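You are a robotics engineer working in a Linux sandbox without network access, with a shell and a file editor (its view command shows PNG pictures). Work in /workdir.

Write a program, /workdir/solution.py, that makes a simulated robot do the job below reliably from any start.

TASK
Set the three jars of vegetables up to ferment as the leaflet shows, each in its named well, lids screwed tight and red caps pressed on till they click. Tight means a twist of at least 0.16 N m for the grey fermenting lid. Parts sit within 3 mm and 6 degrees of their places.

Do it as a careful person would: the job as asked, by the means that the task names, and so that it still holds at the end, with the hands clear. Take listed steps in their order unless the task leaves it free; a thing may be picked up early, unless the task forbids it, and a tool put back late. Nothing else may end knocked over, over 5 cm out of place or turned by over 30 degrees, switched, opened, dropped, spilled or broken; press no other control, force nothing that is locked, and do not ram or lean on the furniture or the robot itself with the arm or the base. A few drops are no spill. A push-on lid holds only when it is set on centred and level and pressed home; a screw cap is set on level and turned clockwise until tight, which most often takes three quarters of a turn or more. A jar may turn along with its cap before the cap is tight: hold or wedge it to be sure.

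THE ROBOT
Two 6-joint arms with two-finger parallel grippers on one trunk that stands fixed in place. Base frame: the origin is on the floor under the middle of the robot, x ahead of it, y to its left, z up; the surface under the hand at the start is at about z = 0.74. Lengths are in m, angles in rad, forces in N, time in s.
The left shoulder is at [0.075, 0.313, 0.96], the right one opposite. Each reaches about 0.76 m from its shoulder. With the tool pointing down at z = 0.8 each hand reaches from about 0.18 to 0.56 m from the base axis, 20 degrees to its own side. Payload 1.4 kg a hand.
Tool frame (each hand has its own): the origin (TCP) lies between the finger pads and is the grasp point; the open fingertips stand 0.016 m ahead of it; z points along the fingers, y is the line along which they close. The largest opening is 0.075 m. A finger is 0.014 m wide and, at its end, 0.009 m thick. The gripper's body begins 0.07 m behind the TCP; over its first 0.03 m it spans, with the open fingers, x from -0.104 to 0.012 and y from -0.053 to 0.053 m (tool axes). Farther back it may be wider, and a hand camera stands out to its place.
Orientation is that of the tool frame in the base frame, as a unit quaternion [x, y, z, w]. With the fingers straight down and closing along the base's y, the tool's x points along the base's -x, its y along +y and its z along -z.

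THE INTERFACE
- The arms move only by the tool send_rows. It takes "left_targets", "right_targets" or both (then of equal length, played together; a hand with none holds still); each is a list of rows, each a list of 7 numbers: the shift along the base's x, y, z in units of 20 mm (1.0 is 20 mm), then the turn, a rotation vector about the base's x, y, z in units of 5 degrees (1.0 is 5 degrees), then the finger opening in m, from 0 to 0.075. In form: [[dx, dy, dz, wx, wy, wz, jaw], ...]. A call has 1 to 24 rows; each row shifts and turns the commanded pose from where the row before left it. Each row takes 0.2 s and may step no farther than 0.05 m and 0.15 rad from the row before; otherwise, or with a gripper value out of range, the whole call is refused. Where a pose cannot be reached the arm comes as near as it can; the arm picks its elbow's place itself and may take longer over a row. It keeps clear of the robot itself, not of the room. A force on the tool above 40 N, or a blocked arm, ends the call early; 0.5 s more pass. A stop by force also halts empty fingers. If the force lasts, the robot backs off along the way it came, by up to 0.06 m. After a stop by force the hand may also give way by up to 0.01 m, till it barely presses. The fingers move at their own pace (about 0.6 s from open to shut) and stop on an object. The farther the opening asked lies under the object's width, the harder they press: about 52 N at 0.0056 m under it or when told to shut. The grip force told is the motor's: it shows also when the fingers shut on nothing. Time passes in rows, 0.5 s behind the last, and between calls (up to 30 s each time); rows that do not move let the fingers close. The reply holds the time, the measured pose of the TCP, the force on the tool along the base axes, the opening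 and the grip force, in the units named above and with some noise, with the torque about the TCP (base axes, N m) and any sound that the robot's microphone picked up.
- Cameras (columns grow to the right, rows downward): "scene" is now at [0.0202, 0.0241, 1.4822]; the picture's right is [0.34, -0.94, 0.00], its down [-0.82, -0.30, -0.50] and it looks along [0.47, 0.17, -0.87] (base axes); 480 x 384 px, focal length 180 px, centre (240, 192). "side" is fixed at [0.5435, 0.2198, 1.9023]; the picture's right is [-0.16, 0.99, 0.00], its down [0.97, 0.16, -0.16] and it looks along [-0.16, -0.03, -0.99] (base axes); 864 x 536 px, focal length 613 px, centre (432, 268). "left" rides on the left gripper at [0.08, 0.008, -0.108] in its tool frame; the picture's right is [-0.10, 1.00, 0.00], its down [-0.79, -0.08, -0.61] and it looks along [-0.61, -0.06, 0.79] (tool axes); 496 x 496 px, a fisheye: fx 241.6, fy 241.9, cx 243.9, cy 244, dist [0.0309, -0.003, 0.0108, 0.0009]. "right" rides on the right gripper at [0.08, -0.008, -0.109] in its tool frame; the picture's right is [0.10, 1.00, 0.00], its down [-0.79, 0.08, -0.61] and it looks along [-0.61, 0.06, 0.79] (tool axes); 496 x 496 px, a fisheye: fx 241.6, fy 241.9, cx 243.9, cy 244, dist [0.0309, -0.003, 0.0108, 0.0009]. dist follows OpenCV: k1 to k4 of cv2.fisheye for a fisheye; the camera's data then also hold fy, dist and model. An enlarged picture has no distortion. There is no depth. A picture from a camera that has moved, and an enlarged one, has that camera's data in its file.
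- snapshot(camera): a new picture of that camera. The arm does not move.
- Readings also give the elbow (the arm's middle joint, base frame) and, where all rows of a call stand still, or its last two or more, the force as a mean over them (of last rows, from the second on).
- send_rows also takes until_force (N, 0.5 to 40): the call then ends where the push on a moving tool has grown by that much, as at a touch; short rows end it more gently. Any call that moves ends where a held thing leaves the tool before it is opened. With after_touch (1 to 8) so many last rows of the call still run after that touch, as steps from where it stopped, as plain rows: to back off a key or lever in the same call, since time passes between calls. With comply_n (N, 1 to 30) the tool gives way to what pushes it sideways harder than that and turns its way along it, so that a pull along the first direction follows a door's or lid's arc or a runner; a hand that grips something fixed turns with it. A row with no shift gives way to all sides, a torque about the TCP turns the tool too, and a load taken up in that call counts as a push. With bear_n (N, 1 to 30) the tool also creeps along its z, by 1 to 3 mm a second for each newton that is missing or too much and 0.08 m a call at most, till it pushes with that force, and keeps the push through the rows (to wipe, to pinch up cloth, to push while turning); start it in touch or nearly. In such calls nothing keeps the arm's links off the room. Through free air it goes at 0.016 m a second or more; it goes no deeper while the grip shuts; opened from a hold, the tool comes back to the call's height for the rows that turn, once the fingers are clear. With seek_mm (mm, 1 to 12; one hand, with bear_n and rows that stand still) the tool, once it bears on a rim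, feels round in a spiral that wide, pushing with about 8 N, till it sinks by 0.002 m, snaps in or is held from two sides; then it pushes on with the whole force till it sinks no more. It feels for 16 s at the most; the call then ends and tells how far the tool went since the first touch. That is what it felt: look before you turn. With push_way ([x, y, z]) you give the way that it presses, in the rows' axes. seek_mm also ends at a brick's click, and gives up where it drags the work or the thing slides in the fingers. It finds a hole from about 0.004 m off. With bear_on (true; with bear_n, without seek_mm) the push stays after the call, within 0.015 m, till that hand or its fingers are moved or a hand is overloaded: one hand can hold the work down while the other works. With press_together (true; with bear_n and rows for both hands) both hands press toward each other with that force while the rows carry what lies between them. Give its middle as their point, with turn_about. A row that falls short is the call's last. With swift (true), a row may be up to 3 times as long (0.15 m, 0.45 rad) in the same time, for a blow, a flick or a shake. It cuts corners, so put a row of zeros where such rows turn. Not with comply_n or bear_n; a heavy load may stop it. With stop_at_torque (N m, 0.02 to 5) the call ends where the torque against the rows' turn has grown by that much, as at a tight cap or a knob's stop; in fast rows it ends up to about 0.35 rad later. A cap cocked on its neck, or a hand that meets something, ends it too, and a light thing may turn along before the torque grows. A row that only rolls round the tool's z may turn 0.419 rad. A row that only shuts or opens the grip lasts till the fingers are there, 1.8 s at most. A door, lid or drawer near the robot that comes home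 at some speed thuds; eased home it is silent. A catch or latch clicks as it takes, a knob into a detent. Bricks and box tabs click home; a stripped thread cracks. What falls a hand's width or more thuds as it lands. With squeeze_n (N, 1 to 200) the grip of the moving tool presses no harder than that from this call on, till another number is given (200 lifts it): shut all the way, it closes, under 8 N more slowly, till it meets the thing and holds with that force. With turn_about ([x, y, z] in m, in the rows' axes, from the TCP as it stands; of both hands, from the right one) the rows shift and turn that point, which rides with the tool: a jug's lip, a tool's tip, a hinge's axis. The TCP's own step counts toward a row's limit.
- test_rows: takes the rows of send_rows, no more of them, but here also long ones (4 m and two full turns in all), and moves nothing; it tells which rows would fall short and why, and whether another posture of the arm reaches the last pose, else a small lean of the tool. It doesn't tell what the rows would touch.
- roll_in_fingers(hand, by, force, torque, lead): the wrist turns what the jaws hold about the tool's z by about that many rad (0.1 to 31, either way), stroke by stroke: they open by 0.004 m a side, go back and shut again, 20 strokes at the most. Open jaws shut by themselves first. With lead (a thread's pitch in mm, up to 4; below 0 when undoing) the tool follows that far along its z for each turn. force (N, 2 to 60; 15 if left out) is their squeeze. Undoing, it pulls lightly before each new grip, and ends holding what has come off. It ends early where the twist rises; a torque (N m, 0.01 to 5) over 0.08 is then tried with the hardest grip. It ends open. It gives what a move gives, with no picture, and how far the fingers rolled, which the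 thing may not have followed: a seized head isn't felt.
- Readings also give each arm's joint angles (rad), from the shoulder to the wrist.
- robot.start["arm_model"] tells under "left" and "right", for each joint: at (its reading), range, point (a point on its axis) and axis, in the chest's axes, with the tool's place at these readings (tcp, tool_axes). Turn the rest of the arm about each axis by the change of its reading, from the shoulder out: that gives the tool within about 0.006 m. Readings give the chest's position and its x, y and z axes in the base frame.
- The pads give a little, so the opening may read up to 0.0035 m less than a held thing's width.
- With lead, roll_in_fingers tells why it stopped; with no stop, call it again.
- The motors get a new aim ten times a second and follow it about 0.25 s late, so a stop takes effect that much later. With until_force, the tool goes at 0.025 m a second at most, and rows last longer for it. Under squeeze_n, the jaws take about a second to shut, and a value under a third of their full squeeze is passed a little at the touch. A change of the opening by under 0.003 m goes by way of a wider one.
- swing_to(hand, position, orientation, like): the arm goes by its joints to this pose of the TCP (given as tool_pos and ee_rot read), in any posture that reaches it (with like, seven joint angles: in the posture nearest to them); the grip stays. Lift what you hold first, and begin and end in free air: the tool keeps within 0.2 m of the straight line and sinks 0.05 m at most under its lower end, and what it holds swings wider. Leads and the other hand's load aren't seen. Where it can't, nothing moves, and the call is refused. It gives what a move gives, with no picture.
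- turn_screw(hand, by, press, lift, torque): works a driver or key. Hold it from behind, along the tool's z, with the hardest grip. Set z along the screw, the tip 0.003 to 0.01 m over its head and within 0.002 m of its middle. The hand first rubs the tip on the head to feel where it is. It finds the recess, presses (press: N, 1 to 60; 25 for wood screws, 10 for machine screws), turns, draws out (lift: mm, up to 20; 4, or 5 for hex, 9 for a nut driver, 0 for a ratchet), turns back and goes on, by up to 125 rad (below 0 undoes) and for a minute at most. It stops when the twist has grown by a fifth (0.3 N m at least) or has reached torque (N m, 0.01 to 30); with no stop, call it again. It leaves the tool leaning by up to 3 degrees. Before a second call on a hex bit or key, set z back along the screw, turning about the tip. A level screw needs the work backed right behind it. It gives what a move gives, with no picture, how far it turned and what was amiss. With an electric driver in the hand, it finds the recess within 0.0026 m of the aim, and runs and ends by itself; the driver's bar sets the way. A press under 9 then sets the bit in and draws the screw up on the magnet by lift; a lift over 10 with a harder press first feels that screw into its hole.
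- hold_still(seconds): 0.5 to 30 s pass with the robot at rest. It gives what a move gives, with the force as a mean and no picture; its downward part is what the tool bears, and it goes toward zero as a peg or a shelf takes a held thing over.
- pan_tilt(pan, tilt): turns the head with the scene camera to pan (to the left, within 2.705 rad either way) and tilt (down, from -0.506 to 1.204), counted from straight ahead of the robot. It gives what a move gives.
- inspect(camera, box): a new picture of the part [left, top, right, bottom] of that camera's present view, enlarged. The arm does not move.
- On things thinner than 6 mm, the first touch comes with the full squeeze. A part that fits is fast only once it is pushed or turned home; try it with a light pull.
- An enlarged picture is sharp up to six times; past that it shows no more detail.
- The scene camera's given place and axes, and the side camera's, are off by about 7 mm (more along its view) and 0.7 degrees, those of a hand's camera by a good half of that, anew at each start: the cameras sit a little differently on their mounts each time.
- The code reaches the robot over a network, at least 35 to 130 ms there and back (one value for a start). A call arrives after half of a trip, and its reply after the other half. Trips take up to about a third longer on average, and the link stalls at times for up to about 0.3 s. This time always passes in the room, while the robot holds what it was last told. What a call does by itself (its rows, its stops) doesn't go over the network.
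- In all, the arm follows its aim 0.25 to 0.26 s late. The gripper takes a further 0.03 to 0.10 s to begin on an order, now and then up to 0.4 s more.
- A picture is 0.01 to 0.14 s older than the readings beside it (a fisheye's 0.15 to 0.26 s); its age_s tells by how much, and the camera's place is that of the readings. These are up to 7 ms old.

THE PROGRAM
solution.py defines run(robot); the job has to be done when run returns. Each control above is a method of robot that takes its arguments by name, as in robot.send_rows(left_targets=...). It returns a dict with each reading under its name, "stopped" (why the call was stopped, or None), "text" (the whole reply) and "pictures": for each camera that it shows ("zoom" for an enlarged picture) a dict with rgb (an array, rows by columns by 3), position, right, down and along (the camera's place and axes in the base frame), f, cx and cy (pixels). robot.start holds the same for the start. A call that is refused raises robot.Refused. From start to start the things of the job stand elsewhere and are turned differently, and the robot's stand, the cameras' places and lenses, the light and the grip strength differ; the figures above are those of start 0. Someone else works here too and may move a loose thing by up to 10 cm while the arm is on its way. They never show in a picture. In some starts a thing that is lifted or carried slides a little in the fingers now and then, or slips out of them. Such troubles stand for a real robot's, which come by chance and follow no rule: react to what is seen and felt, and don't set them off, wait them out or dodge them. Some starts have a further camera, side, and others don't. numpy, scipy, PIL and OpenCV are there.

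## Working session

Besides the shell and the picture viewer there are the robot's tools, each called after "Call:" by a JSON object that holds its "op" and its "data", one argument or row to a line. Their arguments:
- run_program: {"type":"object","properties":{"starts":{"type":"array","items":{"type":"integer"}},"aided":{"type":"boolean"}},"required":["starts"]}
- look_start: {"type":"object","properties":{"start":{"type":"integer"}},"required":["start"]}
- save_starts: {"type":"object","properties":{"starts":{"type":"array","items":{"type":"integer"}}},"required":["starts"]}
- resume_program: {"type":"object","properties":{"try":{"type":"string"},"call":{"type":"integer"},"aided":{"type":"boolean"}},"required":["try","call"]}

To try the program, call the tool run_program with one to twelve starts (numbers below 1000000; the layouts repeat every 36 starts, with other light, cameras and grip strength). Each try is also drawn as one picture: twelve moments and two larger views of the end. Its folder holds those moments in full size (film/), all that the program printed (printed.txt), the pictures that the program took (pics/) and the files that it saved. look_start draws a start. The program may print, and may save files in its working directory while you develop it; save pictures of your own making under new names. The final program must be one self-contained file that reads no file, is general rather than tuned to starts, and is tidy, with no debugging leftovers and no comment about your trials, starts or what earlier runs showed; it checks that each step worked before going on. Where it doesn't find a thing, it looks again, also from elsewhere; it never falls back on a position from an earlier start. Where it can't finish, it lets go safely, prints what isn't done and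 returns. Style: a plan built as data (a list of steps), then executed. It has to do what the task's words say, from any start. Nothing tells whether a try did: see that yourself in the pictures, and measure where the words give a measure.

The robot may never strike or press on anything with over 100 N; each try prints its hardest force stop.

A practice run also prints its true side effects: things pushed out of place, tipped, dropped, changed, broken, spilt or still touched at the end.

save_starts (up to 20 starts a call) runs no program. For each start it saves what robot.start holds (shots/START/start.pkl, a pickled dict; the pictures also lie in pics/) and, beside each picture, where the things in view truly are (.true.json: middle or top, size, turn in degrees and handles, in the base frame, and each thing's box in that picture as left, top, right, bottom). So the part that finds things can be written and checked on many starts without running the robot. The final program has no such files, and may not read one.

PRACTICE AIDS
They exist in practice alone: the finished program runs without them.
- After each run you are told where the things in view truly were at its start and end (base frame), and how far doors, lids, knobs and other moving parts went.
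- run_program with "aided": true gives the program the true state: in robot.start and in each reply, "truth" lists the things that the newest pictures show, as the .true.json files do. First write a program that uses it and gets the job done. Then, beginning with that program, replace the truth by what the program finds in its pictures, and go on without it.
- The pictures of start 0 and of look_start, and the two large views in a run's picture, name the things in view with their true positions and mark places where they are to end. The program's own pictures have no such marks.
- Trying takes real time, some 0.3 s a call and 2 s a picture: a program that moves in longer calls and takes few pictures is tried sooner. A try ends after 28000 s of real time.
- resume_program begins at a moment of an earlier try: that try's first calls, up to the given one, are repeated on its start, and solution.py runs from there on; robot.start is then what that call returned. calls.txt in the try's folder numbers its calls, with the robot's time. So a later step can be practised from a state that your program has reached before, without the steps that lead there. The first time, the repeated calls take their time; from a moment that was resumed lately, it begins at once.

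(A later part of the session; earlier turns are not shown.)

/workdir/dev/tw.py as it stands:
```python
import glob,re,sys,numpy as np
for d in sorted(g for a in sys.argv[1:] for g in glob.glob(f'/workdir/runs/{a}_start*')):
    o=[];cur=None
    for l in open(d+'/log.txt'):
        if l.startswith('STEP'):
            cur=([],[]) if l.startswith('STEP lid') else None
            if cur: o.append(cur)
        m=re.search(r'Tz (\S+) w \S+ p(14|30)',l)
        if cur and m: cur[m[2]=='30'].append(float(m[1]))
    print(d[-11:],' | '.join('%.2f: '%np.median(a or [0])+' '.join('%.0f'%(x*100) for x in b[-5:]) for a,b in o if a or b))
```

Call:
{"op": "run_program", "data": {
  "starts": [369,372,375,379,381,382,395,389,378,384,380,385]
}}

```text
start 369: the program ran to its end; ended at 1586 s after 869 calls; force stops 0; side effects: none; picture: runs/039_start369/film.png
truly, at the start (base frame, m): fermenting jar stand middle [0.482, 0.117, 0.754], turned -89.0 degrees; kraut jar middle [0.748, 0.387, 0.792], turned 84.0 degrees; stoneware weight middle [0.388, 0.282, 0.755], turned 90.0 degrees; clear airlock middle [0.607, 0.147, 0.774], turned -28.0 degrees; yellow airlock float middle [0.576, 0.096, 0.755], turned 84.0 degrees; beet jar middle [0.536, 0.366, 0.792], turned -84.0 degrees; stoneware weight middle [0.579, 0.275, 0.755], turned -59.0 degrees; clear airlock middle [0.797, -0.182, 0.774], turned -80.0 degrees; yellow airlock float middle [0.527, -0.22, 0.755], turned 117.0 degrees; carrot jar middle [0.632, 0.375, 0.792], turned 86.0 degrees; stoneware weight middle [0.419, 0.592, 0.755], turned -129.0 degrees; clear airlock middle [0.578, -0.399, 0.774], turned 151.0 degrees; yellow airlock float middle [0.392, -0.327, 0.755], turned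 135.0 degrees; grey fermenting lid middle [0.518, 0.586, 0.754], turned 103.0 degrees; red airlock cap middle [0.733, -0.185, 0.746], turned 105.0 degrees; grey fermenting lid middle [0.476, -0.14, 0.754], turned -14.0 degrees
truly, at the end (base frame, m): fermenting jar stand middle [0.482, 0.117, 0.754], turned -89.0 degrees; kraut jar middle [0.482, 0.218, 0.802], turned 25.0 degrees; stoneware weight middle [0.483, 0.018, 0.837], turned 21.0 degrees; clear airlock middle [0.482, 0.218, 0.889], turned -30.0 degrees; yellow airlock float middle [0.483, 0.216, 0.895], turned 88.0 degrees; beet jar middle [0.484, 0.117, 0.802], turned -141.0 degrees; stoneware weight middle [0.481, 0.218, 0.837], turned -93.0 degrees; clear airlock middle [0.484, 0.117, 0.889], turned -56.0 degrees; yellow airlock float middle [0.483, 0.017, 0.895], turned 144.0 degrees; carrot jar middle [0.482, 0.016, 0.802], turned 21.0 degrees; stoneware weight middle [0.485, 0.116, 0.837], turned 142.0 degrees; clear airlock middle [0.482, 0.016, 0.889], turned -159.0 degrees; yellow airlock float middle [0.485, 0.118, 0.895], turned -176.0 degrees; grey fermenting lid middle [0.482, 0.218, 0.856], turned 44.0 degrees; red airlock cap middle [0.482, 0.218, 0.92], turned 163.0 degrees; grey fermenting lid middle [0.484, 0.117, 0.856], turned -32.0 degrees
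undone 0

start 372: the program ran to its end; ended at 1189 s after 695 calls; force stops 0; side effects: none; picture: runs/039_start372/film.png
truly, at the start (base frame, m): fermenting jar stand middle [0.397, 0.183, 0.754], turned -69.0 degrees; kraut jar middle [0.678, 0.562, 0.792], turned 103.0 degrees; stoneware weight middle [0.433, 0.447, 0.755], turned -96.0 degrees; clear airlock middle [0.569, -0.011, 0.774], turned 93.0 degrees; yellow airlock float middle [0.347, -0.284, 0.755], turned -101.0 degrees; beet jar middle [0.505, 0.44, 0.792], turned -99.0 degrees; stoneware weight middle [0.487, 0.622, 0.755], turned -82.0 degrees; clear airlock middle [0.378, -0.128, 0.774], turned -175.0 degrees; yellow airlock float middle [0.558, 0.098, 0.755], turned -65.0 degrees; carrot jar middle [0.593, 0.394, 0.792], turned 1.0 degrees; stoneware weight middle [0.417, 0.382, 0.755], turned -176.0 degrees; clear airlock middle [0.44, -0.113, 0.774], turned 75.0 degrees; yellow airlock float middle [0.426, -0.236, 0.755], turned 113.0 degrees; grey fermenting lid middle [0.415, 0.541, 0.754], turned -113.0 degrees; red airlock cap middle [0.579, 0.197, 0.746], turned -160.0 degrees; grey fermenting lid middle [0.783, 0.373, 0.754], turned 28.0 degrees
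truly, at the end (base frame, m): fermenting jar stand middle [0.397, 0.183, 0.754], turned -69.0 degrees; kraut jar middle [0.363, 0.278, 0.802], turned 0.0 degrees; clear airlock middle [0.433, 0.091, 0.889], turned 79.0 degrees; yellow airlock float middle [0.398, 0.184, 0.895], turned -49.0 degrees; beet jar middle [0.396, 0.184, 0.802], turned 170.0 degrees; stoneware weight middle [0.396, 0.184, 0.837], turned 167.0 degrees; clear airlock middle [0.363, 0.278, 0.889], turned -133.0 degrees; yellow airlock float middle [0.363, 0.278, 0.895], turned -41.0 degrees; carrot jar middle [0.433, 0.091, 0.802], turned -65.0 degrees; clear airlock middle [0.396, 0.184, 0.889], turned 103.0 degrees; yellow airlock float middle [0.433, 0.092, 0.895], turned 150.0 degrees; grey fermenting lid middle [0.363, 0.278, 0.856], turned -178.0 degrees; red airlock cap middle [0.363, 0.278, 0.92], turned -152.0 degrees; grey fermenting lid middle [0.433, 0.091, 0.856], turned 0.0 degrees; red airlock cap middle [0.396, 0.184, 0.92], turned -132.0 degrees; grey fermenting lid middle [0.396, 0.184, 0.856], turned -10.0 degrees
undone 0

start 375: the program ran to its end; ended at 1285 s after 714 calls; force stops 0; side effects: none; picture: runs/039_start375/film.png
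truly, at the start (base frame, m): fermenting jar stand middle [0.424, 0.257, 0.754], turned -92.0 degrees; kraut jar middle [0.416, 0.545, 0.792], turned -159.0 degrees; stoneware weight middle [0.41, 0.467, 0.755], turned -93.0 degrees; clear airlock middle [0.697, -0.043, 0.774], turned -133.0 degrees; yellow airlock float middle [0.585, -0.177, 0.755], turned -121.0 degrees; beet jar middle [0.576, 0.465, 0.792], turned 150.0 degrees; stoneware weight middle [0.492, 0.527, 0.755], turned -2.0 degrees; clear airlock middle [0.713, -0.17, 0.774], turned -147.0 degrees; yellow airlock float middle [0.639, -0.129, 0.755], turned 24.0 degrees; carrot jar middle [0.763, 0.562, 0.792], turned -21.0 degrees; stoneware weight middle [0.452, 0.669, 0.755], turned -156.0 degrees; clear airlock middle [0.353, -0.008, 0.774], turned -138.0 degrees; yellow airlock float middle [0.398, 0.056, 0.755], turned -171.0 degrees; grey fermenting lid middle [0.557, 0.353, 0.754], turned -20.0 degrees; red airlock cap middle [0.33, 0.242, 0.746], turned 73.0 degrees; grey fermenting lid middle [0.53, 0.181, 0.754], turned -153.0 degrees
truly, at the end (base frame, m): fermenting jar stand middle [0.424, 0.257, 0.754], turned -92.0 degrees; kraut jar middle [0.427, 0.358, 0.802], turned 125.0 degrees; stoneware weight middle [0.424, 0.259, 0.837], turned -150.0 degrees; clear airlock middle [0.425, 0.259, 0.889], turned -85.0 degrees; yellow airlock float middle [0.425, 0.258, 0.895], turned -83.0 degrees; beet jar middle [0.425, 0.259, 0.802], turned 104.0 degrees; stoneware weight middle [0.427, 0.358, 0.837], turned -73.0 degrees; clear airlock middle [0.42, 0.159, 0.889], turned -96.0 degrees; yellow airlock float middle [0.421, 0.158, 0.895], turned 55.0 degrees; carrot jar middle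 [0.42, 0.159, 0.802], turned -76.0 degrees; stoneware weight middle [0.419, 0.159, 0.837], turned 119.0 degrees; clear airlock middle [0.428, 0.358, 0.889], turned -83.0 degrees; yellow airlock float middle [0.428, 0.357, 0.895], turned -126.0 degrees; grey fermenting lid middle [0.425, 0.259, 0.856], turned -98.0 degrees; red airlock cap middle [0.425, 0.259, 0.92], turned -176.0 degrees; grey fermenting lid middle [0.42, 0.159, 0.856], turned 119.0 degrees
undone 0

start 379: the program ran to its end; ended at 1112 s after 610 calls; force stops 0; side effects: none; picture: runs/039_start379/film.png
truly, at the start (base frame, m): fermenting jar stand middle [0.349, 0.26, 0.754], turned -84.0 degrees; kraut jar middle [0.52, 0.509, 0.792], turned 72.0 degrees; stoneware weight middle [0.375, 0.587, 0.755], turned -23.0 degrees; clear airlock middle [0.33, -0.185, 0.774], turned 84.0 degrees; yellow airlock float middle [0.371, -0.102, 0.755], turned 37.0 degrees; beet jar middle [0.498, 0.646, 0.792], turned -60.0 degrees; stoneware weight middle [0.345, 0.513, 0.755], turned 164.0 degrees; clear airlock middle [0.571, -0.24, 0.774], turned 172.0 degrees; yellow airlock float middle [0.288, -0.115, 0.755], turned -151.0 degrees; carrot jar middle [0.67, 0.568, 0.792], turned -104.0 degrees; stoneware weight middle [0.262, 0.603, 0.755], turned 34.0 degrees; clear airlock middle [0.421, -0.12, 0.774], turned 177.0 degrees; yellow airlock float middle [0.317, -0.232, 0.755], turned -3.0 degrees; grey fermenting lid middle [0.479, 0.349, 0.754], turned 99.0 degrees; red airlock cap middle [0.342, -0.035, 0.746], turned 24.0 degrees; grey fermenting lid middle [0.46, 0.138, 0.754], turned -98.0 degrees
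truly, at the end (base frame, m): fermenting jar stand middle [0.349, 0.26, 0.754], turned -84.0 degrees; kraut jar middle [0.338, 0.361, 0.802], turned 34.0 degrees; clear airlock middle [0.338, 0.361, 0.889], turned 151.0 degrees; yellow airlock float middle [0.352, 0.26, 0.895], turned 76.0 degrees; beet jar middle [0.35, 0.261, 0.802], turned -133.0 degrees; stoneware weight middle [0.337, 0.361, 0.837], turned 114.0 degrees; clear airlock middle [0.359, 0.162, 0.889], turned -137.0 degrees; yellow airlock float middle [0.338, 0.361, 0.895], turned -83.0 degrees; carrot jar middle [0.36, 0.162, 0.802], turned -139.0 degrees; stoneware weight middle [0.36, 0.162, 0.837], turned -94.0 degrees; clear airlock middle [0.35, 0.261, 0.889], turned -140.0 degrees; yellow airlock float middle [0.36, 0.163, 0.895], turned 33.0 degrees; grey fermenting lid middle [0.35, 0.261, 0.856], turned 43.0 degrees; red airlock cap middle [0.338, 0.361, 0.92], turned 95.0 degrees; grey fermenting lid middle [0.36, 0.162, 0.856], turned 167.0 degrees; red airlock cap middle [0.359, 0.162, 0.92], turned -30.0 degrees
undone 0

start 381: the program ran to its end; ended at 1246 s after 748 calls; force stops 0; side effects: none; picture: runs/039_start381/film.png
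truly, at the start (base frame, m): fermenting jar stand middle [0.443, 0.262, 0.754], turned -90.0 degrees; kraut jar middle [0.455, 0.489, 0.792], turned 110.0 degrees; stoneware weight middle [0.365, 0.467, 0.755], turned 14.0 degrees; clear airlock middle [0.507, -0.096, 0.774], turned 134.0 degrees; yellow airlock float middle [0.345, 0.262, 0.755], turned -44.0 degrees; beet jar middle [0.493, 0.608, 0.792], turned -41.0 degrees; stoneware weight middle [0.418, 0.765, 0.755], turned 171.0 degrees; clear airlock middle [0.524, 0.07, 0.774], turned 14.0 degrees; yellow airlock float middle [0.567, 0.291, 0.755], turned 25.0 degrees; carrot jar middle [0.725, 0.607, 0.792], turned -159.0 degrees; stoneware weight middle [0.577, 0.429, 0.755], turned -85.0 degrees; clear airlock middle [0.498, -0.257, 0.774], turned 82.0 degrees; yellow airlock float middle [0.399, -0.046, 0.755], turned 137.0 degrees; grey fermenting lid middle [0.391, 0.592, 0.754], turned -142.0 degrees; red airlock cap middle [0.346, 0.053, 0.746], turned -162.0 degrees; grey fermenting lid middle [0.444, 0.036, 0.754], turned -10.0 degrees
truly, at the end (base frame, m): fermenting jar stand middle [0.442, 0.263, 0.754], turned -90.0 degrees; kraut jar middle [0.441, 0.36, 0.802], turned 55.0 degrees; stoneware weight middle [0.44, 0.361, 0.837], turned -38.0 degrees; clear airlock middle [0.444, 0.262, 0.889], turned 163.0 degrees; yellow airlock float middle [0.442, 0.164, 0.895], turned -56.0 degrees; beet jar middle [0.444, 0.261, 0.802], turned -169.0 degrees; stoneware weight middle [0.442, 0.164, 0.837], turned 78.0 degrees; clear airlock middle [0.441, 0.36, 0.889], turned 43.0 degrees; yellow airlock float middle [0.445, 0.261, 0.895], turned 34.0 degrees; carrot jar middle [0.442, 0.164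, 0.802], turned 124.0 degrees; stoneware weight middle [0.444, 0.263, 0.837], turned -169.0 degrees; clear airlock middle [0.442, 0.164, 0.889], turned 123.0 degrees; yellow airlock float middle [0.441, 0.36, 0.895], turned -175.0 degrees; grey fermenting lid middle [0.441, 0.36, 0.856], turned 145.0 degrees; red airlock cap middle [0.444, 0.262, 0.92], turned -125.0 degrees; grey fermenting lid middle [0.444, 0.261, 0.856], turned -103.0 degrees
undone 0

start 382: the program ran to its end; ended at 1514 s after 830 calls; force stops 0; side effects: none; picture: runs/039_start382/film.png
truly, at the start (base frame, m): fermenting jar stand middle [0.369, 0.174, 0.754], turned 85.0 degrees; kraut jar middle [0.472, 0.453, 0.792], turned 85.0 degrees; stoneware weight middle [0.393, 0.596, 0.755], turned 25.0 degrees; clear airlock middle [0.659, -0.134, 0.757], turned -83.0 degrees; yellow airlock float middle [0.513, -0.3, 0.755], turned -106.0 degrees; beet jar middle [0.523, 0.35, 0.792], turned -93.0 degrees; stoneware weight middle [0.362, 0.444, 0.755], turned -108.0 degrees; clear airlock middle [0.372, -0.364, 0.774], turned 21.0 degrees; yellow airlock float middle [0.724, -0.216, 0.755], turned -76.0 degrees; carrot jar middle [0.519, 0.574, 0.792], turned -20.0 degrees; stoneware weight middle [0.574, 0.47, 0.755], turned 154.0 degrees; clear airlock middle [0.765, -0.154, 0.757], turned -123.0 degrees; yellow airlock float middle [0.583, 0.036, 0.755], turned -172.0 degrees; grey fermenting lid middle [0.523, 0.239, 0.754], turned 2.0 degrees; red airlock cap middle [0.436, -0.171, 0.746], turned -79.0 degrees; grey fermenting lid middle [0.495, 0.143, 0.754], turned -60.0 degrees
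truly, at the end (base frame, m): fermenting jar stand middle [0.369, 0.174, 0.754], turned 85.0 degrees; kraut jar middle [0.359, 0.076, 0.802], turned 9.0 degrees; stoneware weight middle [0.368, 0.177, 0.837], turned -83.0 degrees; clear airlock middle [0.377, 0.274, 0.889], turned -52.0 degrees; yellow airlock float middle [0.357, 0.077, 0.895], turned -53.0 degrees; beet jar middle [0.367, 0.176, 0.802], turned -172.0 degrees; stoneware weight middle [0.358, 0.077, 0.837], turned 170.0 degrees; clear airlock middle [0.359, 0.076, 0.889], turned 86.0 degrees; yellow airlock float middle [0.377, 0.274, 0.895], turned -1.0 degrees; carrot jar middle [0.377, 0.275, 0.802], turned -77.0 degrees; stoneware weight middle [0.377, 0.276, 0.837], turned 101.0 degrees; clear airlock middle [0.367, 0.176, 0.889], turned -67.0 degrees; yellow airlock float middle [0.366, 0.175, 0.895], turned -167.0 degrees; grey fermenting lid middle [0.359, 0.076, 0.856], turned -69.0 degrees; red airlock cap middle [0.367, 0.176, 0.92], turned -41.0 degrees; grey fermenting lid middle [0.367, 0.176, 0.856], turned -84.0 degrees
undone 0

start 395: the program ran to its end; ended at 1224 s after 702 calls; force stops 0; side effects: none; picture: runs/039_start395/film.png
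truly, at the start (base frame, m): fermenting jar stand middle [0.473, 0.269, 0.754], turned 87.0 degrees; kraut jar middle [0.527, 0.593, 0.792], turned -114.0 degrees; stoneware weight middle [0.352, 0.357, 0.755], turned 97.0 degrees; clear airlock middle [0.704, -0.111, 0.774], turned -40.0 degrees; yellow airlock float middle [0.732, -0.034, 0.755], turned 150.0 degrees; beet jar middle [0.64, 0.582, 0.792], turned 3.0 degrees; stoneware weight middle [0.371, 0.681, 0.755], turned 12.0 degrees; clear airlock middle [0.35, -0.074, 0.774], turned 177.0 degrees; yellow airlock float middle [0.494, -0.196, 0.755], turned 175.0 degrees; carrot jar middle [0.345, 0.576, 0.792], turned 69.0 degrees; stoneware weight middle [0.433, 0.542, 0.755], turned -170.0 degrees; clear airlock middle [0.439, -0.126, 0.774], turned 32.0 degrees; yellow airlock float middle [0.56, 0.065, 0.755], turned 65.0 degrees; grey fermenting lid middle [0.586, 0.302, 0.754], turned -65.0 degrees; red airlock cap middle [0.364, 0.029, 0.746], turned 86.0 degrees; grey fermenting lid middle [0.588, 0.191, 0.754], turned -61.0 degrees
truly, at the end (base frame, m): fermenting jar stand middle [0.473, 0.269, 0.754], turned 87.0 degrees; kraut jar middle [0.466, 0.17, 0.802], turned 175.0 degrees; stoneware weight middle [0.476, 0.371, 0.837], turned 73.0 degrees; clear airlock middle [0.476, 0.37, 0.889], turned 33.0 degrees; yellow airlock float middle [0.478, 0.369, 0.895], turned 176.0 degrees; beet jar middle [0.472, 0.27, 0.802], turned -50.0 degrees; stoneware weight middle [0.471, 0.271, 0.837], turned -61.0 degrees; clear airlock middle [0.466, 0.17, 0.889], turned -148.0 degrees; yellow airlock float middle [0.473, 0.27, 0.895], turned -120.0 degrees; carrot jar middle [0.477, 0.37, 0.802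], turned 21.0 degrees; stoneware weight middle [0.465, 0.17, 0.837], turned 111.0 degrees; clear airlock middle [0.472, 0.27, 0.889], turned 77.0 degrees; yellow airlock float middle [0.466, 0.17, 0.895], turned 65.0 degrees; grey fermenting lid middle [0.472, 0.27, 0.856], turned -136.0 degrees; red airlock cap middle [0.466, 0.17, 0.92], turned 111.0 degrees; grey fermenting lid middle [0.477, 0.37, 0.856], turned -16.0 degrees
undone 0

start 389: the program ran to its end; ended at 1005 s after 575 calls; force stops 0; side effects: none; picture: runs/039_start389/film.png
truly, at the start (base frame, m): fermenting jar stand middle [0.292, 0.189, 0.754], turned -72.0 degrees; kraut jar middle [0.52, 0.601, 0.792], turned -128.0 degrees; stoneware weight middle [0.47, 0.338, 0.755], turned -99.0 degrees; clear airlock middle [0.519, -0.294, 0.774], turned 163.0 degrees; yellow airlock float middle [0.258, -0.024, 0.755], turned -169.0 degrees; beet jar middle [0.359, 0.455, 0.792], turned -101.0 degrees; stoneware weight middle [0.304, 0.533, 0.755], turned 156.0 degrees; clear airlock middle [0.597, -0.09, 0.774], turned -158.0 degrees; yellow airlock float middle [0.456, -0.026, 0.755], turned -125.0 degrees; carrot jar middle [0.613, 0.456, 0.792], turned 34.0 degrees; stoneware weight middle [0.268, 0.611, 0.755], turned -81.0 degrees; clear airlock middle [0.245, -0.247, 0.774], turned -173.0 degrees; yellow airlock float middle [0.374, -0.164, 0.755], turned 86.0 degrees; grey fermenting lid middle [0.455, 0.265, 0.754], turned -90.0 degrees; red airlock cap middle [0.283, -0.08, 0.746], turned 106.0 degrees; grey fermenting lid middle [0.474, 0.163, 0.754], turned -24.0 degrees
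truly, at the end (base frame, m): fermenting jar stand middle [0.292, 0.189, 0.754], turned -72.0 degrees; kraut jar middle [0.263, 0.283, 0.802], turned 113.0 degrees; stoneware weight middle [0.264, 0.284, 0.837], turned -163.0 degrees; clear airlock middle [0.293, 0.191, 0.889], turned -131.0 degrees; yellow airlock float middle [0.264, 0.283, 0.895], turned -115.0 degrees; beet jar middle [0.293, 0.191, 0.802], turned 180.0 degrees; clear airlock middle [0.321, 0.095, 0.889], turned -153.0 degrees; yellow airlock float middle [0.294, 0.191, 0.895], turned -110.0 degrees; carrot jar middle [0.321, 0.094, 0.802], turned -43.0 degrees; clear airlock middle [0.263, 0.284, 0.889], turned -137.0 degrees; yellow airlock float middle [0.32, 0.094, 0.895], turned 104.0 degrees; grey fermenting lid middle [0.293, 0.191, 0.856], turned -135.0 degrees; red airlock cap middle [0.263, 0.284, 0.92], turned 161.0 degrees; grey fermenting lid middle [0.321, 0.094, 0.856], turned -69.0 degrees; red airlock cap middle [0.321, 0.095, 0.92], turned 146.0 degrees; grey fermenting lid middle [0.263, 0.283, 0.856], turned 79.0 degrees
undone 0

start 378: the program ran to its end; ended at 1043 s after 614 calls; force stops 0; side effects: none; picture: runs/039_start378/film.png
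truly, at the start (base frame, m): fermenting jar stand middle [0.395, 0.208, 0.754], turned 86.0 degrees; kraut jar middle [0.366, 0.558, 0.792], turned 19.0 degrees; stoneware weight middle [0.412, 0.687, 0.755], turned -63.0 degrees; clear airlock middle [0.613, -0.12, 0.774], turned 5.0 degrees; yellow airlock float middle [0.371, -0.171, 0.755], turned 159.0 degrees; beet jar middle [0.528, 0.321, 0.792], turned -136.0 degrees; stoneware weight middle [0.388, 0.432, 0.755], turned -119.0 degrees; clear airlock middle [0.443, -0.093, 0.774], turned 170.0 degrees; yellow airlock float middle [0.292, -0.037, 0.755], turned -117.0 degrees; carrot jar middle [0.532, 0.418, 0.792], turned 27.0 degrees; stoneware weight middle [0.521, 0.595, 0.755], turned -115.0 degrees; clear airlock middle [0.423, 0.008, 0.774], turned -24.0 degrees; yellow airlock float middle [0.434, -0.2, 0.755], turned -108.0 degrees; grey fermenting lid middle [0.301, 0.434, 0.754], turned -82.0 degrees; red airlock cap middle [0.502, -0.279, 0.746], turned 171.0 degrees; grey fermenting lid middle [0.534, 0.218, 0.754], turned -78.0 degrees
truly, at the end (base frame, m): fermenting jar stand middle [0.395, 0.208, 0.754], turned 86.0 degrees; kraut jar middle [0.39, 0.11, 0.802], turned -72.0 degrees; stoneware weight middle [0.395, 0.21, 0.837], turned -155.0 degrees; clear airlock middle [0.401, 0.309, 0.889], turned 65.0 degrees; yellow airlock float middle [0.394, 0.208, 0.895], turned -160.0 degrees; beet jar middle [0.396, 0.209, 0.802], turned -180.0 degrees; stoneware weight middle [0.389, 0.11, 0.837], turned 162.0 degrees; clear airlock middle [0.396, 0.209, 0.889], turned -159.0 degrees; yellow airlock float middle [0.39, 0.11, 0.895], turned -92.0 degrees; carrot jar middle [0.401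, 0.309, 0.802], turned -18.0 degrees; stoneware weight middle [0.4, 0.31, 0.837], turned -179.0 degrees; clear airlock middle [0.39, 0.11, 0.889], turned -14.0 degrees; yellow airlock float middle [0.4, 0.309, 0.895], turned -46.0 degrees; grey fermenting lid middle [0.396, 0.209, 0.856], turned -161.0 degrees; red airlock cap middle [0.401, 0.309, 0.92], turned -94.0 degrees; grey fermenting lid middle [0.401, 0.309, 0.856], turned -137.0 degrees
undone 0

start 384: the program ran to its end; ended at 1080 s after 611 calls; force stops 0; side effects: none; picture: runs/039_start384/film.png
truly, at the start (base frame, m): fermenting jar stand middle [0.415, 0.081, 0.754], turned -99.0 degrees; kraut jar middle [0.441, 0.462, 0.792], turned -90.0 degrees; stoneware weight middle [0.52, 0.363, 0.755], turned -108.0 degrees; clear airlock middle [0.696, -0.158, 0.774], turned 143.0 degrees; yellow airlock float middle [0.483, -0.271, 0.755], turned -103.0 degrees; beet jar middle [0.428, 0.33, 0.792], turned 18.0 degrees; stoneware weight middle [0.336, 0.377, 0.755], turned 76.0 degrees; clear airlock middle [0.509, -0.154, 0.774], turned 130.0 degrees; yellow airlock float middle [0.643, -0.152, 0.755], turned 26.0 degrees; carrot jar middle [0.647, 0.446, 0.792], turned -26.0 degrees; stoneware weight middle [0.417, 0.544, 0.755], turned -29.0 degrees; clear airlock middle [0.56, -0.383, 0.774], turned -5.0 degrees; yellow airlock float middle [0.671, -0.251, 0.755], turned 44.0 degrees; grey fermenting lid middle [0.572, 0.271, 0.754], turned 21.0 degrees; red airlock cap middle [0.441, -0.334, 0.746], turned -152.0 degrees; grey fermenting lid middle [0.574, 0.172, 0.754], turned 78.0 degrees
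truly, at the end (base frame, m): fermenting jar stand middle [0.415, 0.081, 0.754], turned -99.0 degrees; kraut jar middle [0.429, 0.182, 0.802], turned -155.0 degrees; stoneware weight middle [0.428, 0.182, 0.837], turned -154.0 degrees; clear airlock middle [0.401, -0.016, 0.889], turned 171.0 degrees; yellow airlock float middle [0.414, 0.081, 0.895], turned -58.0 degrees; beet jar middle [0.416, 0.082, 0.802], turned -47.0 degrees; stoneware weight middle [0.416, 0.082, 0.837], turned -4.0 degrees; clear airlock middle [0.416, 0.082, 0.889], turned 159.0 degrees; yellow airlock float middle [0.43, 0.183, 0.895], turned 72.0 degrees; carrot jar middle [0.401, -0.016, 0.802], turned -128.0 degrees; stoneware weight middle [0.401, -0.016, 0.837], turned -160.0 degrees; clear airlock middle [0.429, 0.182, 0.889], turned 62.0 degrees; yellow airlock float middle [0.402, -0.018, 0.895], turned 79.0 degrees; grey fermenting lid middle [0.429, 0.182, 0.856], turned -14.0 degrees; red airlock cap middle [0.401, -0.016, 0.92], turned -106.0 degrees; grey fermenting lid middle [0.416, 0.082, 0.856], turned 51.0 degrees
undone 0

start 380: the program ran to its end; ended at 933 s after 544 calls; force stops 0; side effects: none; picture: runs/039_start380/film.png
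truly, at the start (base frame, m): fermenting jar stand middle [0.389, 0.278, 0.754], turned -91.0 degrees; kraut jar middle [0.448, 0.72, 0.792], turned 97.0 degrees; stoneware weight middle [0.286, 0.509, 0.755], turned -5.0 degrees; clear airlock middle [0.612, -0.026, 0.774], turned -35.0 degrees; yellow airlock float middle [0.282, -0.186, 0.755], turned -18.0 degrees; beet jar middle [0.434, 0.599, 0.792], turned -13.0 degrees; stoneware weight middle [0.496, 0.496, 0.755], turned 164.0 degrees; clear airlock middle [0.344, -0.198, 0.774], turned -123.0 degrees; yellow airlock float middle [0.274, -0.13, 0.755], turned 102.0 degrees; carrot jar middle [0.365, 0.497, 0.792], turned -53.0 degrees; stoneware weight middle [0.326, 0.64, 0.755], turned -21.0 degrees; clear airlock middle [0.461, -0.152, 0.774], turned 169.0 degrees; yellow airlock float middle [0.271, 0.23, 0.755], turned -28.0 degrees; grey fermenting lid middle [0.513, 0.341, 0.754], turned -24.0 degrees; red airlock cap middle [0.513, 0.257, 0.746], turned 33.0 degrees; grey fermenting lid middle [0.492, 0.151, 0.754], turned 3.0 degrees
truly, at the end (base frame, m): fermenting jar stand middle [0.389, 0.278, 0.754], turned -92.0 degrees; kraut jar middle [0.391, 0.378, 0.802], turned 38.0 degrees; stoneware weight middle [0.385, 0.181, 0.837], turned -106.0 degrees; clear airlock middle [0.385, 0.18, 0.889], turned 4.0 degrees; yellow airlock float middle [0.389, 0.28, 0.895], turned 44.0 degrees; beet jar middle [0.388, 0.28, 0.802], turned -112.0 degrees; stoneware weight middle [0.387, 0.28, 0.837], turned 79.0 degrees; clear airlock middle [0.391, 0.378, 0.889], turned -43.0 degrees; yellow airlock float middle [0.392, 0.378, 0.895], turned 178.0 degrees; carrot jar middle [0.385, 0.18, 0.802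], turned -138.0 degrees; stoneware weight middle [0.39, 0.379, 0.837], turned -91.0 degrees; clear airlock middle [0.388, 0.28, 0.889], turned -139.0 degrees; yellow airlock float middle [0.387, 0.18, 0.895], turned 38.0 degrees; grey fermenting lid middle [0.385, 0.18, 0.856], turned -119.0 degrees; red airlock cap middle [0.385, 0.18, 0.92], turned 70.0 degrees; grey fermenting lid middle [0.388, 0.28, 0.856], turned -77.0 degrees
undone 0

start 385: the program ran to its end; ended at 1083 s after 615 calls; force stops 0; side effects: none; picture: runs/039_start385/film.png
truly, at the start (base frame, m): fermenting jar stand middle [0.343, 0.307, 0.754], turned -92.0 degrees; kraut jar middle [0.483, 0.794, 0.792], turned 114.0 degrees; stoneware weight middle [0.358, 0.51, 0.755], turned -157.0 degrees; clear airlock middle [0.467, 0.042, 0.774], turned 70.0 degrees; yellow airlock float middle [0.679, 0.04, 0.755], turned 140.0 degrees; beet jar middle [0.341, 0.703, 0.792], turned 166.0 degrees; stoneware weight middle [0.573, 0.732, 0.755], turned 132.0 degrees; clear airlock middle [0.669, -0.02, 0.774], turned -85.0 degrees; yellow airlock float middle [0.295, -0.114, 0.755], turned -7.0 degrees; carrot jar middle [0.571, 0.62, 0.792], turned -89.0 degrees; stoneware weight middle [0.373, 0.58, 0.755], turned 104.0 degrees; clear airlock middle [0.351, -0.056, 0.774], turned -79.0 degrees; yellow airlock float middle [0.42, -0.152, 0.755], turned 98.0 degrees; grey fermenting lid middle [0.467, 0.44, 0.754], turned -179.0 degrees; red airlock cap middle [0.325, 0.07, 0.746], turned -2.0 degrees; grey fermenting lid middle [0.533, 0.349, 0.754], turned -93.0 degrees
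truly, at the end (base frame, m): fermenting jar stand middle [0.343, 0.307, 0.754], turned -92.0 degrees; kraut jar middle [0.345, 0.406, 0.802], turned 84.0 degrees; stoneware weight middle [0.344, 0.405, 0.837], turned 165.0 degrees; clear airlock middle [0.341, 0.305, 0.889], turned 105.0 degrees; yellow airlock float middle [0.345, 0.405, 0.895], turned 154.0 degrees; beet jar middle [0.341, 0.305, 0.802], turned 62.0 degrees; stoneware weight middle [0.341, 0.209, 0.837], turned 23.0 degrees; clear airlock middle [0.341, 0.208, 0.889], turned -64.0 degrees; yellow airlock float middle [0.342, 0.305, 0.895], turned 54.0 degrees; carrot jar middle [0.341, 0.208, 0.802], turned 161.0 degrees; stoneware weight middle [0.341, 0.306, 0.837], turned 12.0 degrees; clear airlock middle [0.345, 0.406, 0.889], turned -9.0 degrees; yellow airlock float middle [0.341, 0.208, 0.895], turned 132.0 degrees; grey fermenting lid middle [0.341, 0.208, 0.856], turned 61.0 degrees; red airlock cap middle [0.345, 0.406, 0.92], turned 59.0 degrees; grey fermenting lid middle [0.345, 0.406, 0.856], turned -105.0 degrees
undone 0
```

```bash
cd /workdir/dev; python sm.py 039; python tw.py 039
```

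```text
== 039_start369
   jar beet  try 0 call 133 | Moved('the jar has slid in the fingers') at ['fit:2378']
      TEXT 717 stopped in row 11 (right hand): the held thing left the tool; the commanded pose is now the measured one
   cap carrot  try 0 call 704 | Hindered('the right arm was stopped: stopped in row 11 (right hand): the held thing left the tool; the commanded pose is now the measured one') at ['fit:2383', 'go_over:1979', 'travel:1345', '
      LOSE cap [530.6 -71.3 888.6]
   cap carrot  try 1 call 729 | Moved('the cap does not rest as it seemed to') at ['fit:2370', 'fetch:2362', 'pick:2116', 'reach_for:2105', 'check_loose:2026']
   cap carrot  try 2 call 734 | Moved('the cap does not rest as it seemed to') at ['fit:2370', 'fetch:2362', 'pick:2116', 'reach_for:2105', 'check_loose:2026']
   UNDONE [] calls 869 cpu 204 wall 2212
== 039_start372
   UNDONE [] calls 695 cpu 170 wall 1919
== 039_start375
   jar kraut  try 0 call 13 | Moved('the jar has slid in the fingers') at ['fit:2378']
      TEXT 30 stopped in row 9 (left hand): the held thing left the tool; the commanded pose is now the measured one
      LOSE jar [353.8 650.9 813.5]
   airlock beet  try 0 call 379 | Hindered('the right arm does not reach') at ['fit:2370', 'fetch:2364', 'relocate:2145', 'pick:2116', 'reach_for:2108', 'settle:1378', 'glide:1359', 'line_to:1354']
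      LOSE cap [501.2 -137.7 746.0]
   cap carrot  try 0 call 672 | Moved('the cap is not where it was') at ['fit:2370', 'fetch:2364', 'relocate:2145', 'pick:2116', 'reach_for:2105', 'check_loose:2032']
   END kraut float est[2.1 -0.5 -2.4]
   UNDONE [] calls 714 cpu 182 wall 1998
== 039_start378
      LOSE cap [493.1 -288.8 746.0]
   cap beet  try 0 call 510 | Moved('the cap is not where it was') at ['fit:2370', 'fetch:2364', 'relocate:2145', 'pick:2116', 'reach_for:2105', 'check_loose:2032']
   END beet float est[-1.6 -1.4 0.4]
   UNDONE [] calls 614 cpu 151 wall 1837
== 039_start379
   END kraut jar est[-0.9 2.1 0.7] | weight est[0.5 0.1 -3.8]
   UNDONE [] calls 610 cpu 145 wall 1849
== 039_start380
   UNDONE [] calls 544 cpu 136 wall 1687
== 039_start381
   jar carrot  try 0 call 65 | Hindered('the left arm did not get where it should') at ['fit:2370', 'fetch:2364', 'relocate:2146', 'set_on_table:2183', 'glide:1359', 'drive:1329']
   lid kraut  try 0 call 225 | Hindered('the fingers shut to 0.0418 m on the lid') at ['fit:2386', 'drive_home:2321', 'screw_down:2300', 'regrip:2314', 'take_up:2154']
   lid beet  try 0 call 307 | Hindered('the fingers shut to 0.0420 m on the lid') at ['fit:2386', 'drive_home:2321', 'screw_down:2300', 'regrip:2314', 'take_up:2154']
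      TEXT 395 left hand out of reach, approached as far as the arm can: row 3 (row 3: joint 6 at its end (1 is at the shoulder); short by 0.003 m and 0.035 rad)
   lid beet  try 1 call 360 | Hindered('the left arm was stopped: out of reach') at ['fit:2386', 'drive_home:2321', 'screw_down:2300', 'regrip:2311', 'travel:1345', 'drive:1325', 'send:1275']
   END kraut jar est[-1.5 -1.8 0.8]
   END beet jar est[2.1 -0.5 0.6] | float est[1.9 -0.8 0.2]
   UNDONE [] calls 748 cpu 173 wall 1991
== 039_start382
      SURVEY missing ['airlock', 'airlock']
      TEXT 119 stopped in row 9 (left hand): the held thing left the tool; the commanded pose is now the measured one
   jar beet  try 0 call 111 | Hindered('the left arm was stopped: stopped in row 9 (left hand): the held thing left the tool; the commanded pose is now the measured one') at ['fit:2383', 'go_over:1979', 'travel:1345', 'dri
      LOSE jar [472.7 253.6 853.5]
      LOSE jar [519.3 571.7 792.3]
   jar carrot  try 0 call 155 | Moved('the jar is not where it was') at ['fit:2370', 'fetch:2362', 'pick:2116', 'reach_for:2105', 'check_loose:2032']
      LOSE lid [490.2 -10.4 754.1]
   lid kraut  try 0 call 266 | Trouble('the lid is not where it was') at ['fit:2370', 'fetch:2362', 'pick:2116', 'reach_for:2105', 'check_loose:2032']
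   lid carrot  try 0 call 382 | Moved('the lid does not rest as it seemed to') at ['fit:2370', 'fetch:2364', 'relocate:2140', 'hand_over:2211', 'pick:2116', 'reach_for:2105', 'check_loose:2026']
   END beet jar est[-1.5 1.6 0.6]
   UNDONE [] calls 830 cpu 247 wall 2210
== 039_start384
      LOSE jar [428.2 326.9 792.5]
   jar beet  try 0 call 40 | Moved('the jar is not where it was') at ['fit:2370', 'fetch:2362', 'pick:2116', 'reach_for:2105', 'check_loose:2032']
   END kraut jar est[-1.7 1.8 0.8]
   END beet float est[-1.5 -1.4 0.1]
   END carrot jar est[2.0 1.1 0.5]
   UNDONE [] calls 611 cpu 147 wall 1857
== 039_start385
   END carrot jar est[1.9 1.6 0.7]
   UNDONE [] calls 615 cpu 147 wall 1851
== 039_start389
      TEXT 30 stopped in row 10 (left hand): the held thing left the tool; the commanded pose is now the measured one
   jar kraut  try 0 call 14 | Hindered('the left arm was stopped: stopped in row 10 (left hand): the held thing left the tool; the commanded pose is now the measured one') at ['fit:2383', 'go_over:1979', 'travel:1345', 'dr
      LOSE jar [505.4 516.4 856.4]
   END beet jar est[1.8 1.8 0.5]
   UNDONE [] calls 575 cpu 133 wall 1784
== 039_start395
      LOSE jar [339.7 578.1 792.4]
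   jar carrot  try 0 call 126 | Moved('the jar is not where it was') at ['fit:2370', 'fetch:2362', 'pick:2116', 'reach_for:2105', 'check_loose:2032']
   jar carrot  try 1 call 131 | Moved('the jar has shifted') at ['fit:2370', 'fetch:2362', 'pick:2116', 'reach_for:2105', 'check_loose:2038']
   UNDONE [] calls 702 cpu 187 wall 1968
39_start369 0.09: 3 32 37 | 0.07: 6 31 40 | 0.07: 15 39 48
39_start372 0.07: 7 30 33 | 0.06: 1 27 46 35 | 0.08: 3 33 36
39_start375 0.07: 5 30 39 44 | 0.06: 8 31 36 | 0.06: 10 31 41
39_start378 0.07: 8 30 49 | 0.09: 9 32 35 | 0.06: 9 38 34
39_start379 0.06: 9 35 60 | 0.07: 4 34 36 | 0.07: 7 29 37 38
39_start380 0.06: 12 35 43 | 0.09: 10 30 44 45 | 0.07: 13 34 49
39_start381 0.06:  | 0.07: 37 | 0.08:  | 0.06:  | 0.06: 42 | 0.05: 14 36 36
39_start382 0.05: 5 32 40 | 0.04: 7 28 42 38 | 0.05: 10 33 31
39_start384 0.04: 9 31 39 | 0.06: 11 38 39 | 0.06: 9 27 41 37
39_start385 0.07: 8 31 38 | 0.06: 4 30 46 43 | 0.06: 9 29 37 42
39_start389 0.06: 30 45 65 | 0.06: 8 28 51 | 0.05: 10 32 35
39_start395 0.06: 10 31 40 | 0.07: 8 33 43 | 0.07: 6 33 41
```

```bash
cd /workdir/dev && awk '/^STEP lid kraut  try 0/,/^STEP lid beet  try 0/' ../runs/039_start381/log.txt | cut -c1-200 | head -130
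```

```text
(no output)
```

```bash
cd /workdir/dev && cat src/50_arm.py
```

```text
# ---------------------------------------------------------------------------- moving

WIDE_OPEN = 0.075
GRASP_POINT = np.array([0.0, 0.0, 0.011])


class Arm(ArmModel):
    """Drives one arm, leading each joint by as much as friction and weight hold it back."""

    FRICTION = np.array([0.07, 0.25, 0.1, 0.45, 0.45, 0.45]) * DEG
    STIFFNESS = np.array([300.0, 290.0, 290.0, 12.0, 12.0, 8.0])
    SAG_CHANGE = np.r_[np.array([0.08, 0.15, 0.15, 0.3, 0.25, 0.2]) * DEG, [0.7 * MM] * 3]
    JITTER = 0.8 * MM

    def __init__(self, robot, belief, side):
        super().__init__(belief, side, robot.start)
        self.robot, self.reply = robot, robot.start
        self.aim = self.read_tool(robot.start)
        self.sag, self.sag_cov = np.zeros(9), 4 * np.diag(self.SAG_CHANGE ** 2)
        self.jaw, self.held, self.part = WIDE_OPEN, None, None
        self.aim_lost = self.parked = self.clicked = False

    def send(self, aims, press=0.0):
        """Sends the commanded pose through these poses, which press so hard."""
        for first in range(0, len(aims), 24):
            poses = np.concatenate([[self.aim], aims[first:first + 24]])
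            turns = rotvec_of(poses[1:, :3, :3] @ np.swapaxes(poses[:-1, :3, :3], 1, 2))
            rows = np.c_[np.diff(poses[:, :3, 3], axis=0) / 0.02, turns / (5 * DEG), np.full(len(turns), self.jaw)]
            self.reply = self.robot.send_rows(**{self.side + "_targets": rows.round(7).tolist()})
            self.aim, self.opening = poses[-1], self.reply[self.side + "_grip_width"]
            self.follow(self.read_tool(self.reply))
            self.clicked |= any(sound in self.reply["text"].lower() for sound in ("click", "snap"))
            if self.reply["stopped"] or "out of reach" in self.reply["text"]:
                strain = self.straining(self.joints, 0.0 if self.reply["stopped"] else press)
                self.aim, self.aim_lost = self.aim_for(self.joints + strain), True
                raise Hindered(f"the {self.side} arm was stopped: {self.reply['stopped'] or 'out of reach'}")

    def aim_for(self, joints):
        """The pose to command for these joints: they sag, and the tool as a whole stays a little off."""
        joints = np.clip(joints + self.sag[:6], JOINT_LOW - JOINT_SPARE, JOINT_HIGH + JOINT_SPARE)
        return pose(self.sag[6:]) @ chain(self.side, joints)[2]

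    def grip(self, jaw):
        self.jaw = float(jaw)
        self.send([self.aim])
        self.sag_cov += np.diag(self.SAG_CHANGE ** 2) / 2

    def slopes(self, joints, point):
        """How a point of the tool moves, and the tool turns, with each joint: (..., joint, 6)."""
        points, axes, tool = chain(self.side, joints)
        return np.concatenate([np.cross(axes, (tool @ [*point, 1])[..., None, :3] - points), axes], -1)

    def straining(self, joints, press):
        """How far the joints must be led for the hand to press straight down with this force."""
        return -np.asarray(press)[..., None] * self.slopes(joints + self.bent(joints), GRASP_POINT)[..., 2] / self.STIFFNESS

    def paced(self, corners, pace):
        """Joints row by row along these corners, starting and ending gently."""
        corners = np.array([self.joints, *corners])
        fine = np.concatenate([np.linspace(a, b, 12, endpoint=False) for a, b in zip(corners, corners[1:])] + [corners[-1:]])
        shifts = norm(np.diff(chain(self.side, fine)[2][:, :3, 3], axis=0), axis=1)
        rows = np.r_[0, np.cumsum(np.maximum(shifts / pace, abs(np.diff(fine, axis=0)).sum(1) / min(5 * pace, 0.13)))]
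        count = int(np.ceil(rows[-1] + 1.5))
        weights = np.minimum(np.minimum(0.45 * np.arange(1, count + 1), 0.25 * np.arange(count, 0, -1) ** 1.3), 1.0)
        while weights.sum() < rows[-1]:
            weights = np.insert(weights, len(weights) // 2, 1.0)
        marks = np.cumsum(weights) / weights.sum() * rows[-1]
        return np.stack([np.interp(marks, rows, column) for column in fine.T], 1)

    def drive(self, path, free=True, press=0.0):
        """Plays joints row by row, pressing straight down with this force (one, or one for each row).

        In free air, what is left over corrects the later commands.
        """
        path = np.clip(path, JOINT_LOW - JOINT_SPARE / 2, JOINT_HIGH + JOINT_SPARE / 2)
        start, resting, sense, commands = self.joints, self.joints, np.zeros(6), []
        for joints in path:
            ahead = joints - resting
            moves = (abs(ahead) > 0.25 * self.FRICTION) | (ahead * sense > 1e-5)
            sense, resting = np.where(moves, np.sign(ahead), sense), np.where(moves, joints, resting)
            commands.append(resting + self.FRICTION * sense)
        commands = np.array(commands) + self.straining(path, press)
        aimed = solve_joints(self.side, pose(-self.sag[6:]) @ self.aim) - self.sag[:6]
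        ramp = np.linspace(aimed, commands[0], int(abs(commands[0] - aimed).sum() / 0.14) + 2)[1:]
        self.parked = False
        self.send(self.aim_for(np.r_[ramp, commands[1:], commands[-1:]]), np.mean(press))
        if free and norm((chain(self.side, path[-1])[2] - chain(self.side, self.joints)[2])[:3, 3]) > 0.02 + 0.03 * self.aim_lost:
            if norm(self.felt()[0]) < 10:
                self.aim, self.aim_lost = self.aim_for(self.joints), True
            raise Hindered(f"the {self.side} arm did not get where it should")
        if free and self.aim_lost:
            self.aim, self.aim_lost = self.aim_for(self.joints + self.FRICTION * sense), False
        elif free:
            self.learn_sag(resting - self.joints, sense != 0, norm(resting - start))

    def learn_sag(self, miss, moved, way):
        per_shift = np.linalg.pinv(self.slopes(self.joints, np.zeros(3)).T)[:, :3]
        slopes = np.c_[np.eye(6), per_shift]
        noise = per_shift @ per_shift.T * self.JITTER ** 2 + np.diag((0.4 * self.FRICTION + ~moved) ** 2)
        self.sag_cov += np.diag(self.SAG_CHANGE ** 2) * min(0.03 + way, 1.0)
        gain = self.sag_cov @ slopes.T @ np.linalg.inv(slopes @ self.sag_cov @ slopes.T + noise)
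        self.sag += gain @ miss.clip(-0.03, 0.03)
        self.sag_cov -= gain @ slopes @ self.sag_cov

    def travel(self, corners, pace=0.04):
        self.drive(self.paced(corners, pace))

    def line_to(self, tool):
        """Joints along the straight way to a true tool pose."""
        here = self.frame
        shares = np.linspace(0, 1, 5)[1:, None]
        axes = turn(shares * rotvec_of(tool[:3, :3] @ here[:3, :3].T)) @ here[:3, :3]
        corners = self.joints_for(pose(here[:3, 3] + shares * (tool - here)[:3, 3], axes))
        if joint_room(corners).min() < -0.08:
            raise Hindered(f"the {self.side} arm does not reach")
        return corners

    def glide(self, tool, pace=0.012, free=True):
        """Moves straight to a true tool pose."""
        self.drive(self.paced(self.line_to(tool), pace), free)

    def rise(self, height):
        """Lifts the hand straight up, as far as it reaches."""
        tools = raised(self.frame, np.linspace(height, 0, 8, endpoint=False))
        able = joint_room(self.joints_for(tools)) > -0.03
        if able.any():
            self.glide(tools[able.argmax()])

    def shift(self, way, point, free=True):
        """Shifts a point of the tool a little with the stiff joints alone; the wrist stays put."""
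        slopes = self.slopes(self.joints + self.bent(self.joints), point)[:3, :3]
        step = np.linalg.solve(slopes @ slopes.T + 0.015 ** 2 * np.eye(3), slopes @ way)
        shares = np.linspace(0, 1, int(norm(way) / 0.004) + 2)[1:, None]
        self.drive(self.joints + shares * np.r_[step, 0, 0, 0], free)

    def settle(self, tool, point, within):
        """Corrects until a point of the tool is where this pose would have it; gives what is left."""
        if norm(rotvec_of(tool[:3, :3] @ self.frame[:3, :3].T)) > 1.2 * DEG:
            self.glide(tool)
        for _ in range(3):
            miss = carry(tool - self.frame, point)
            if norm(miss * [1, 1, 0.6]) < within:
                break
            self.shift(miss, point)
        return norm(carry(tool - self.frame, point))

    def bear(self, force, joints):
        """Presses straight down from these joints, at which the hand just touches."""
        self.drive([joints] * 3, False, np.linspace(force / 2, force, 3))

    def rest(self):
        """Takes the strain off a hand whose load touches something."""
        for _ in range(3):
            self.drive([self.joints], False)
            if norm(self.felt()[0]) < 6:
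                break

    def felt(self):
        """The force on the tool and the torque about its grasp point."""
        force = np.array(self.reply[self.side + "_wrist_force"])
        return force, self.reply[self.side + "_torque"] - np.cross(self.frame[:3, :3] @ GRASP_POINT, force)

    def doubt(self, joints, thing):
        """How far off the tool may be at these joints, against a thing."""
        return np.sqrt(np.trace(self.belief.spread(relative(self.locate(joints), thing.locate())[1][:3])))
```

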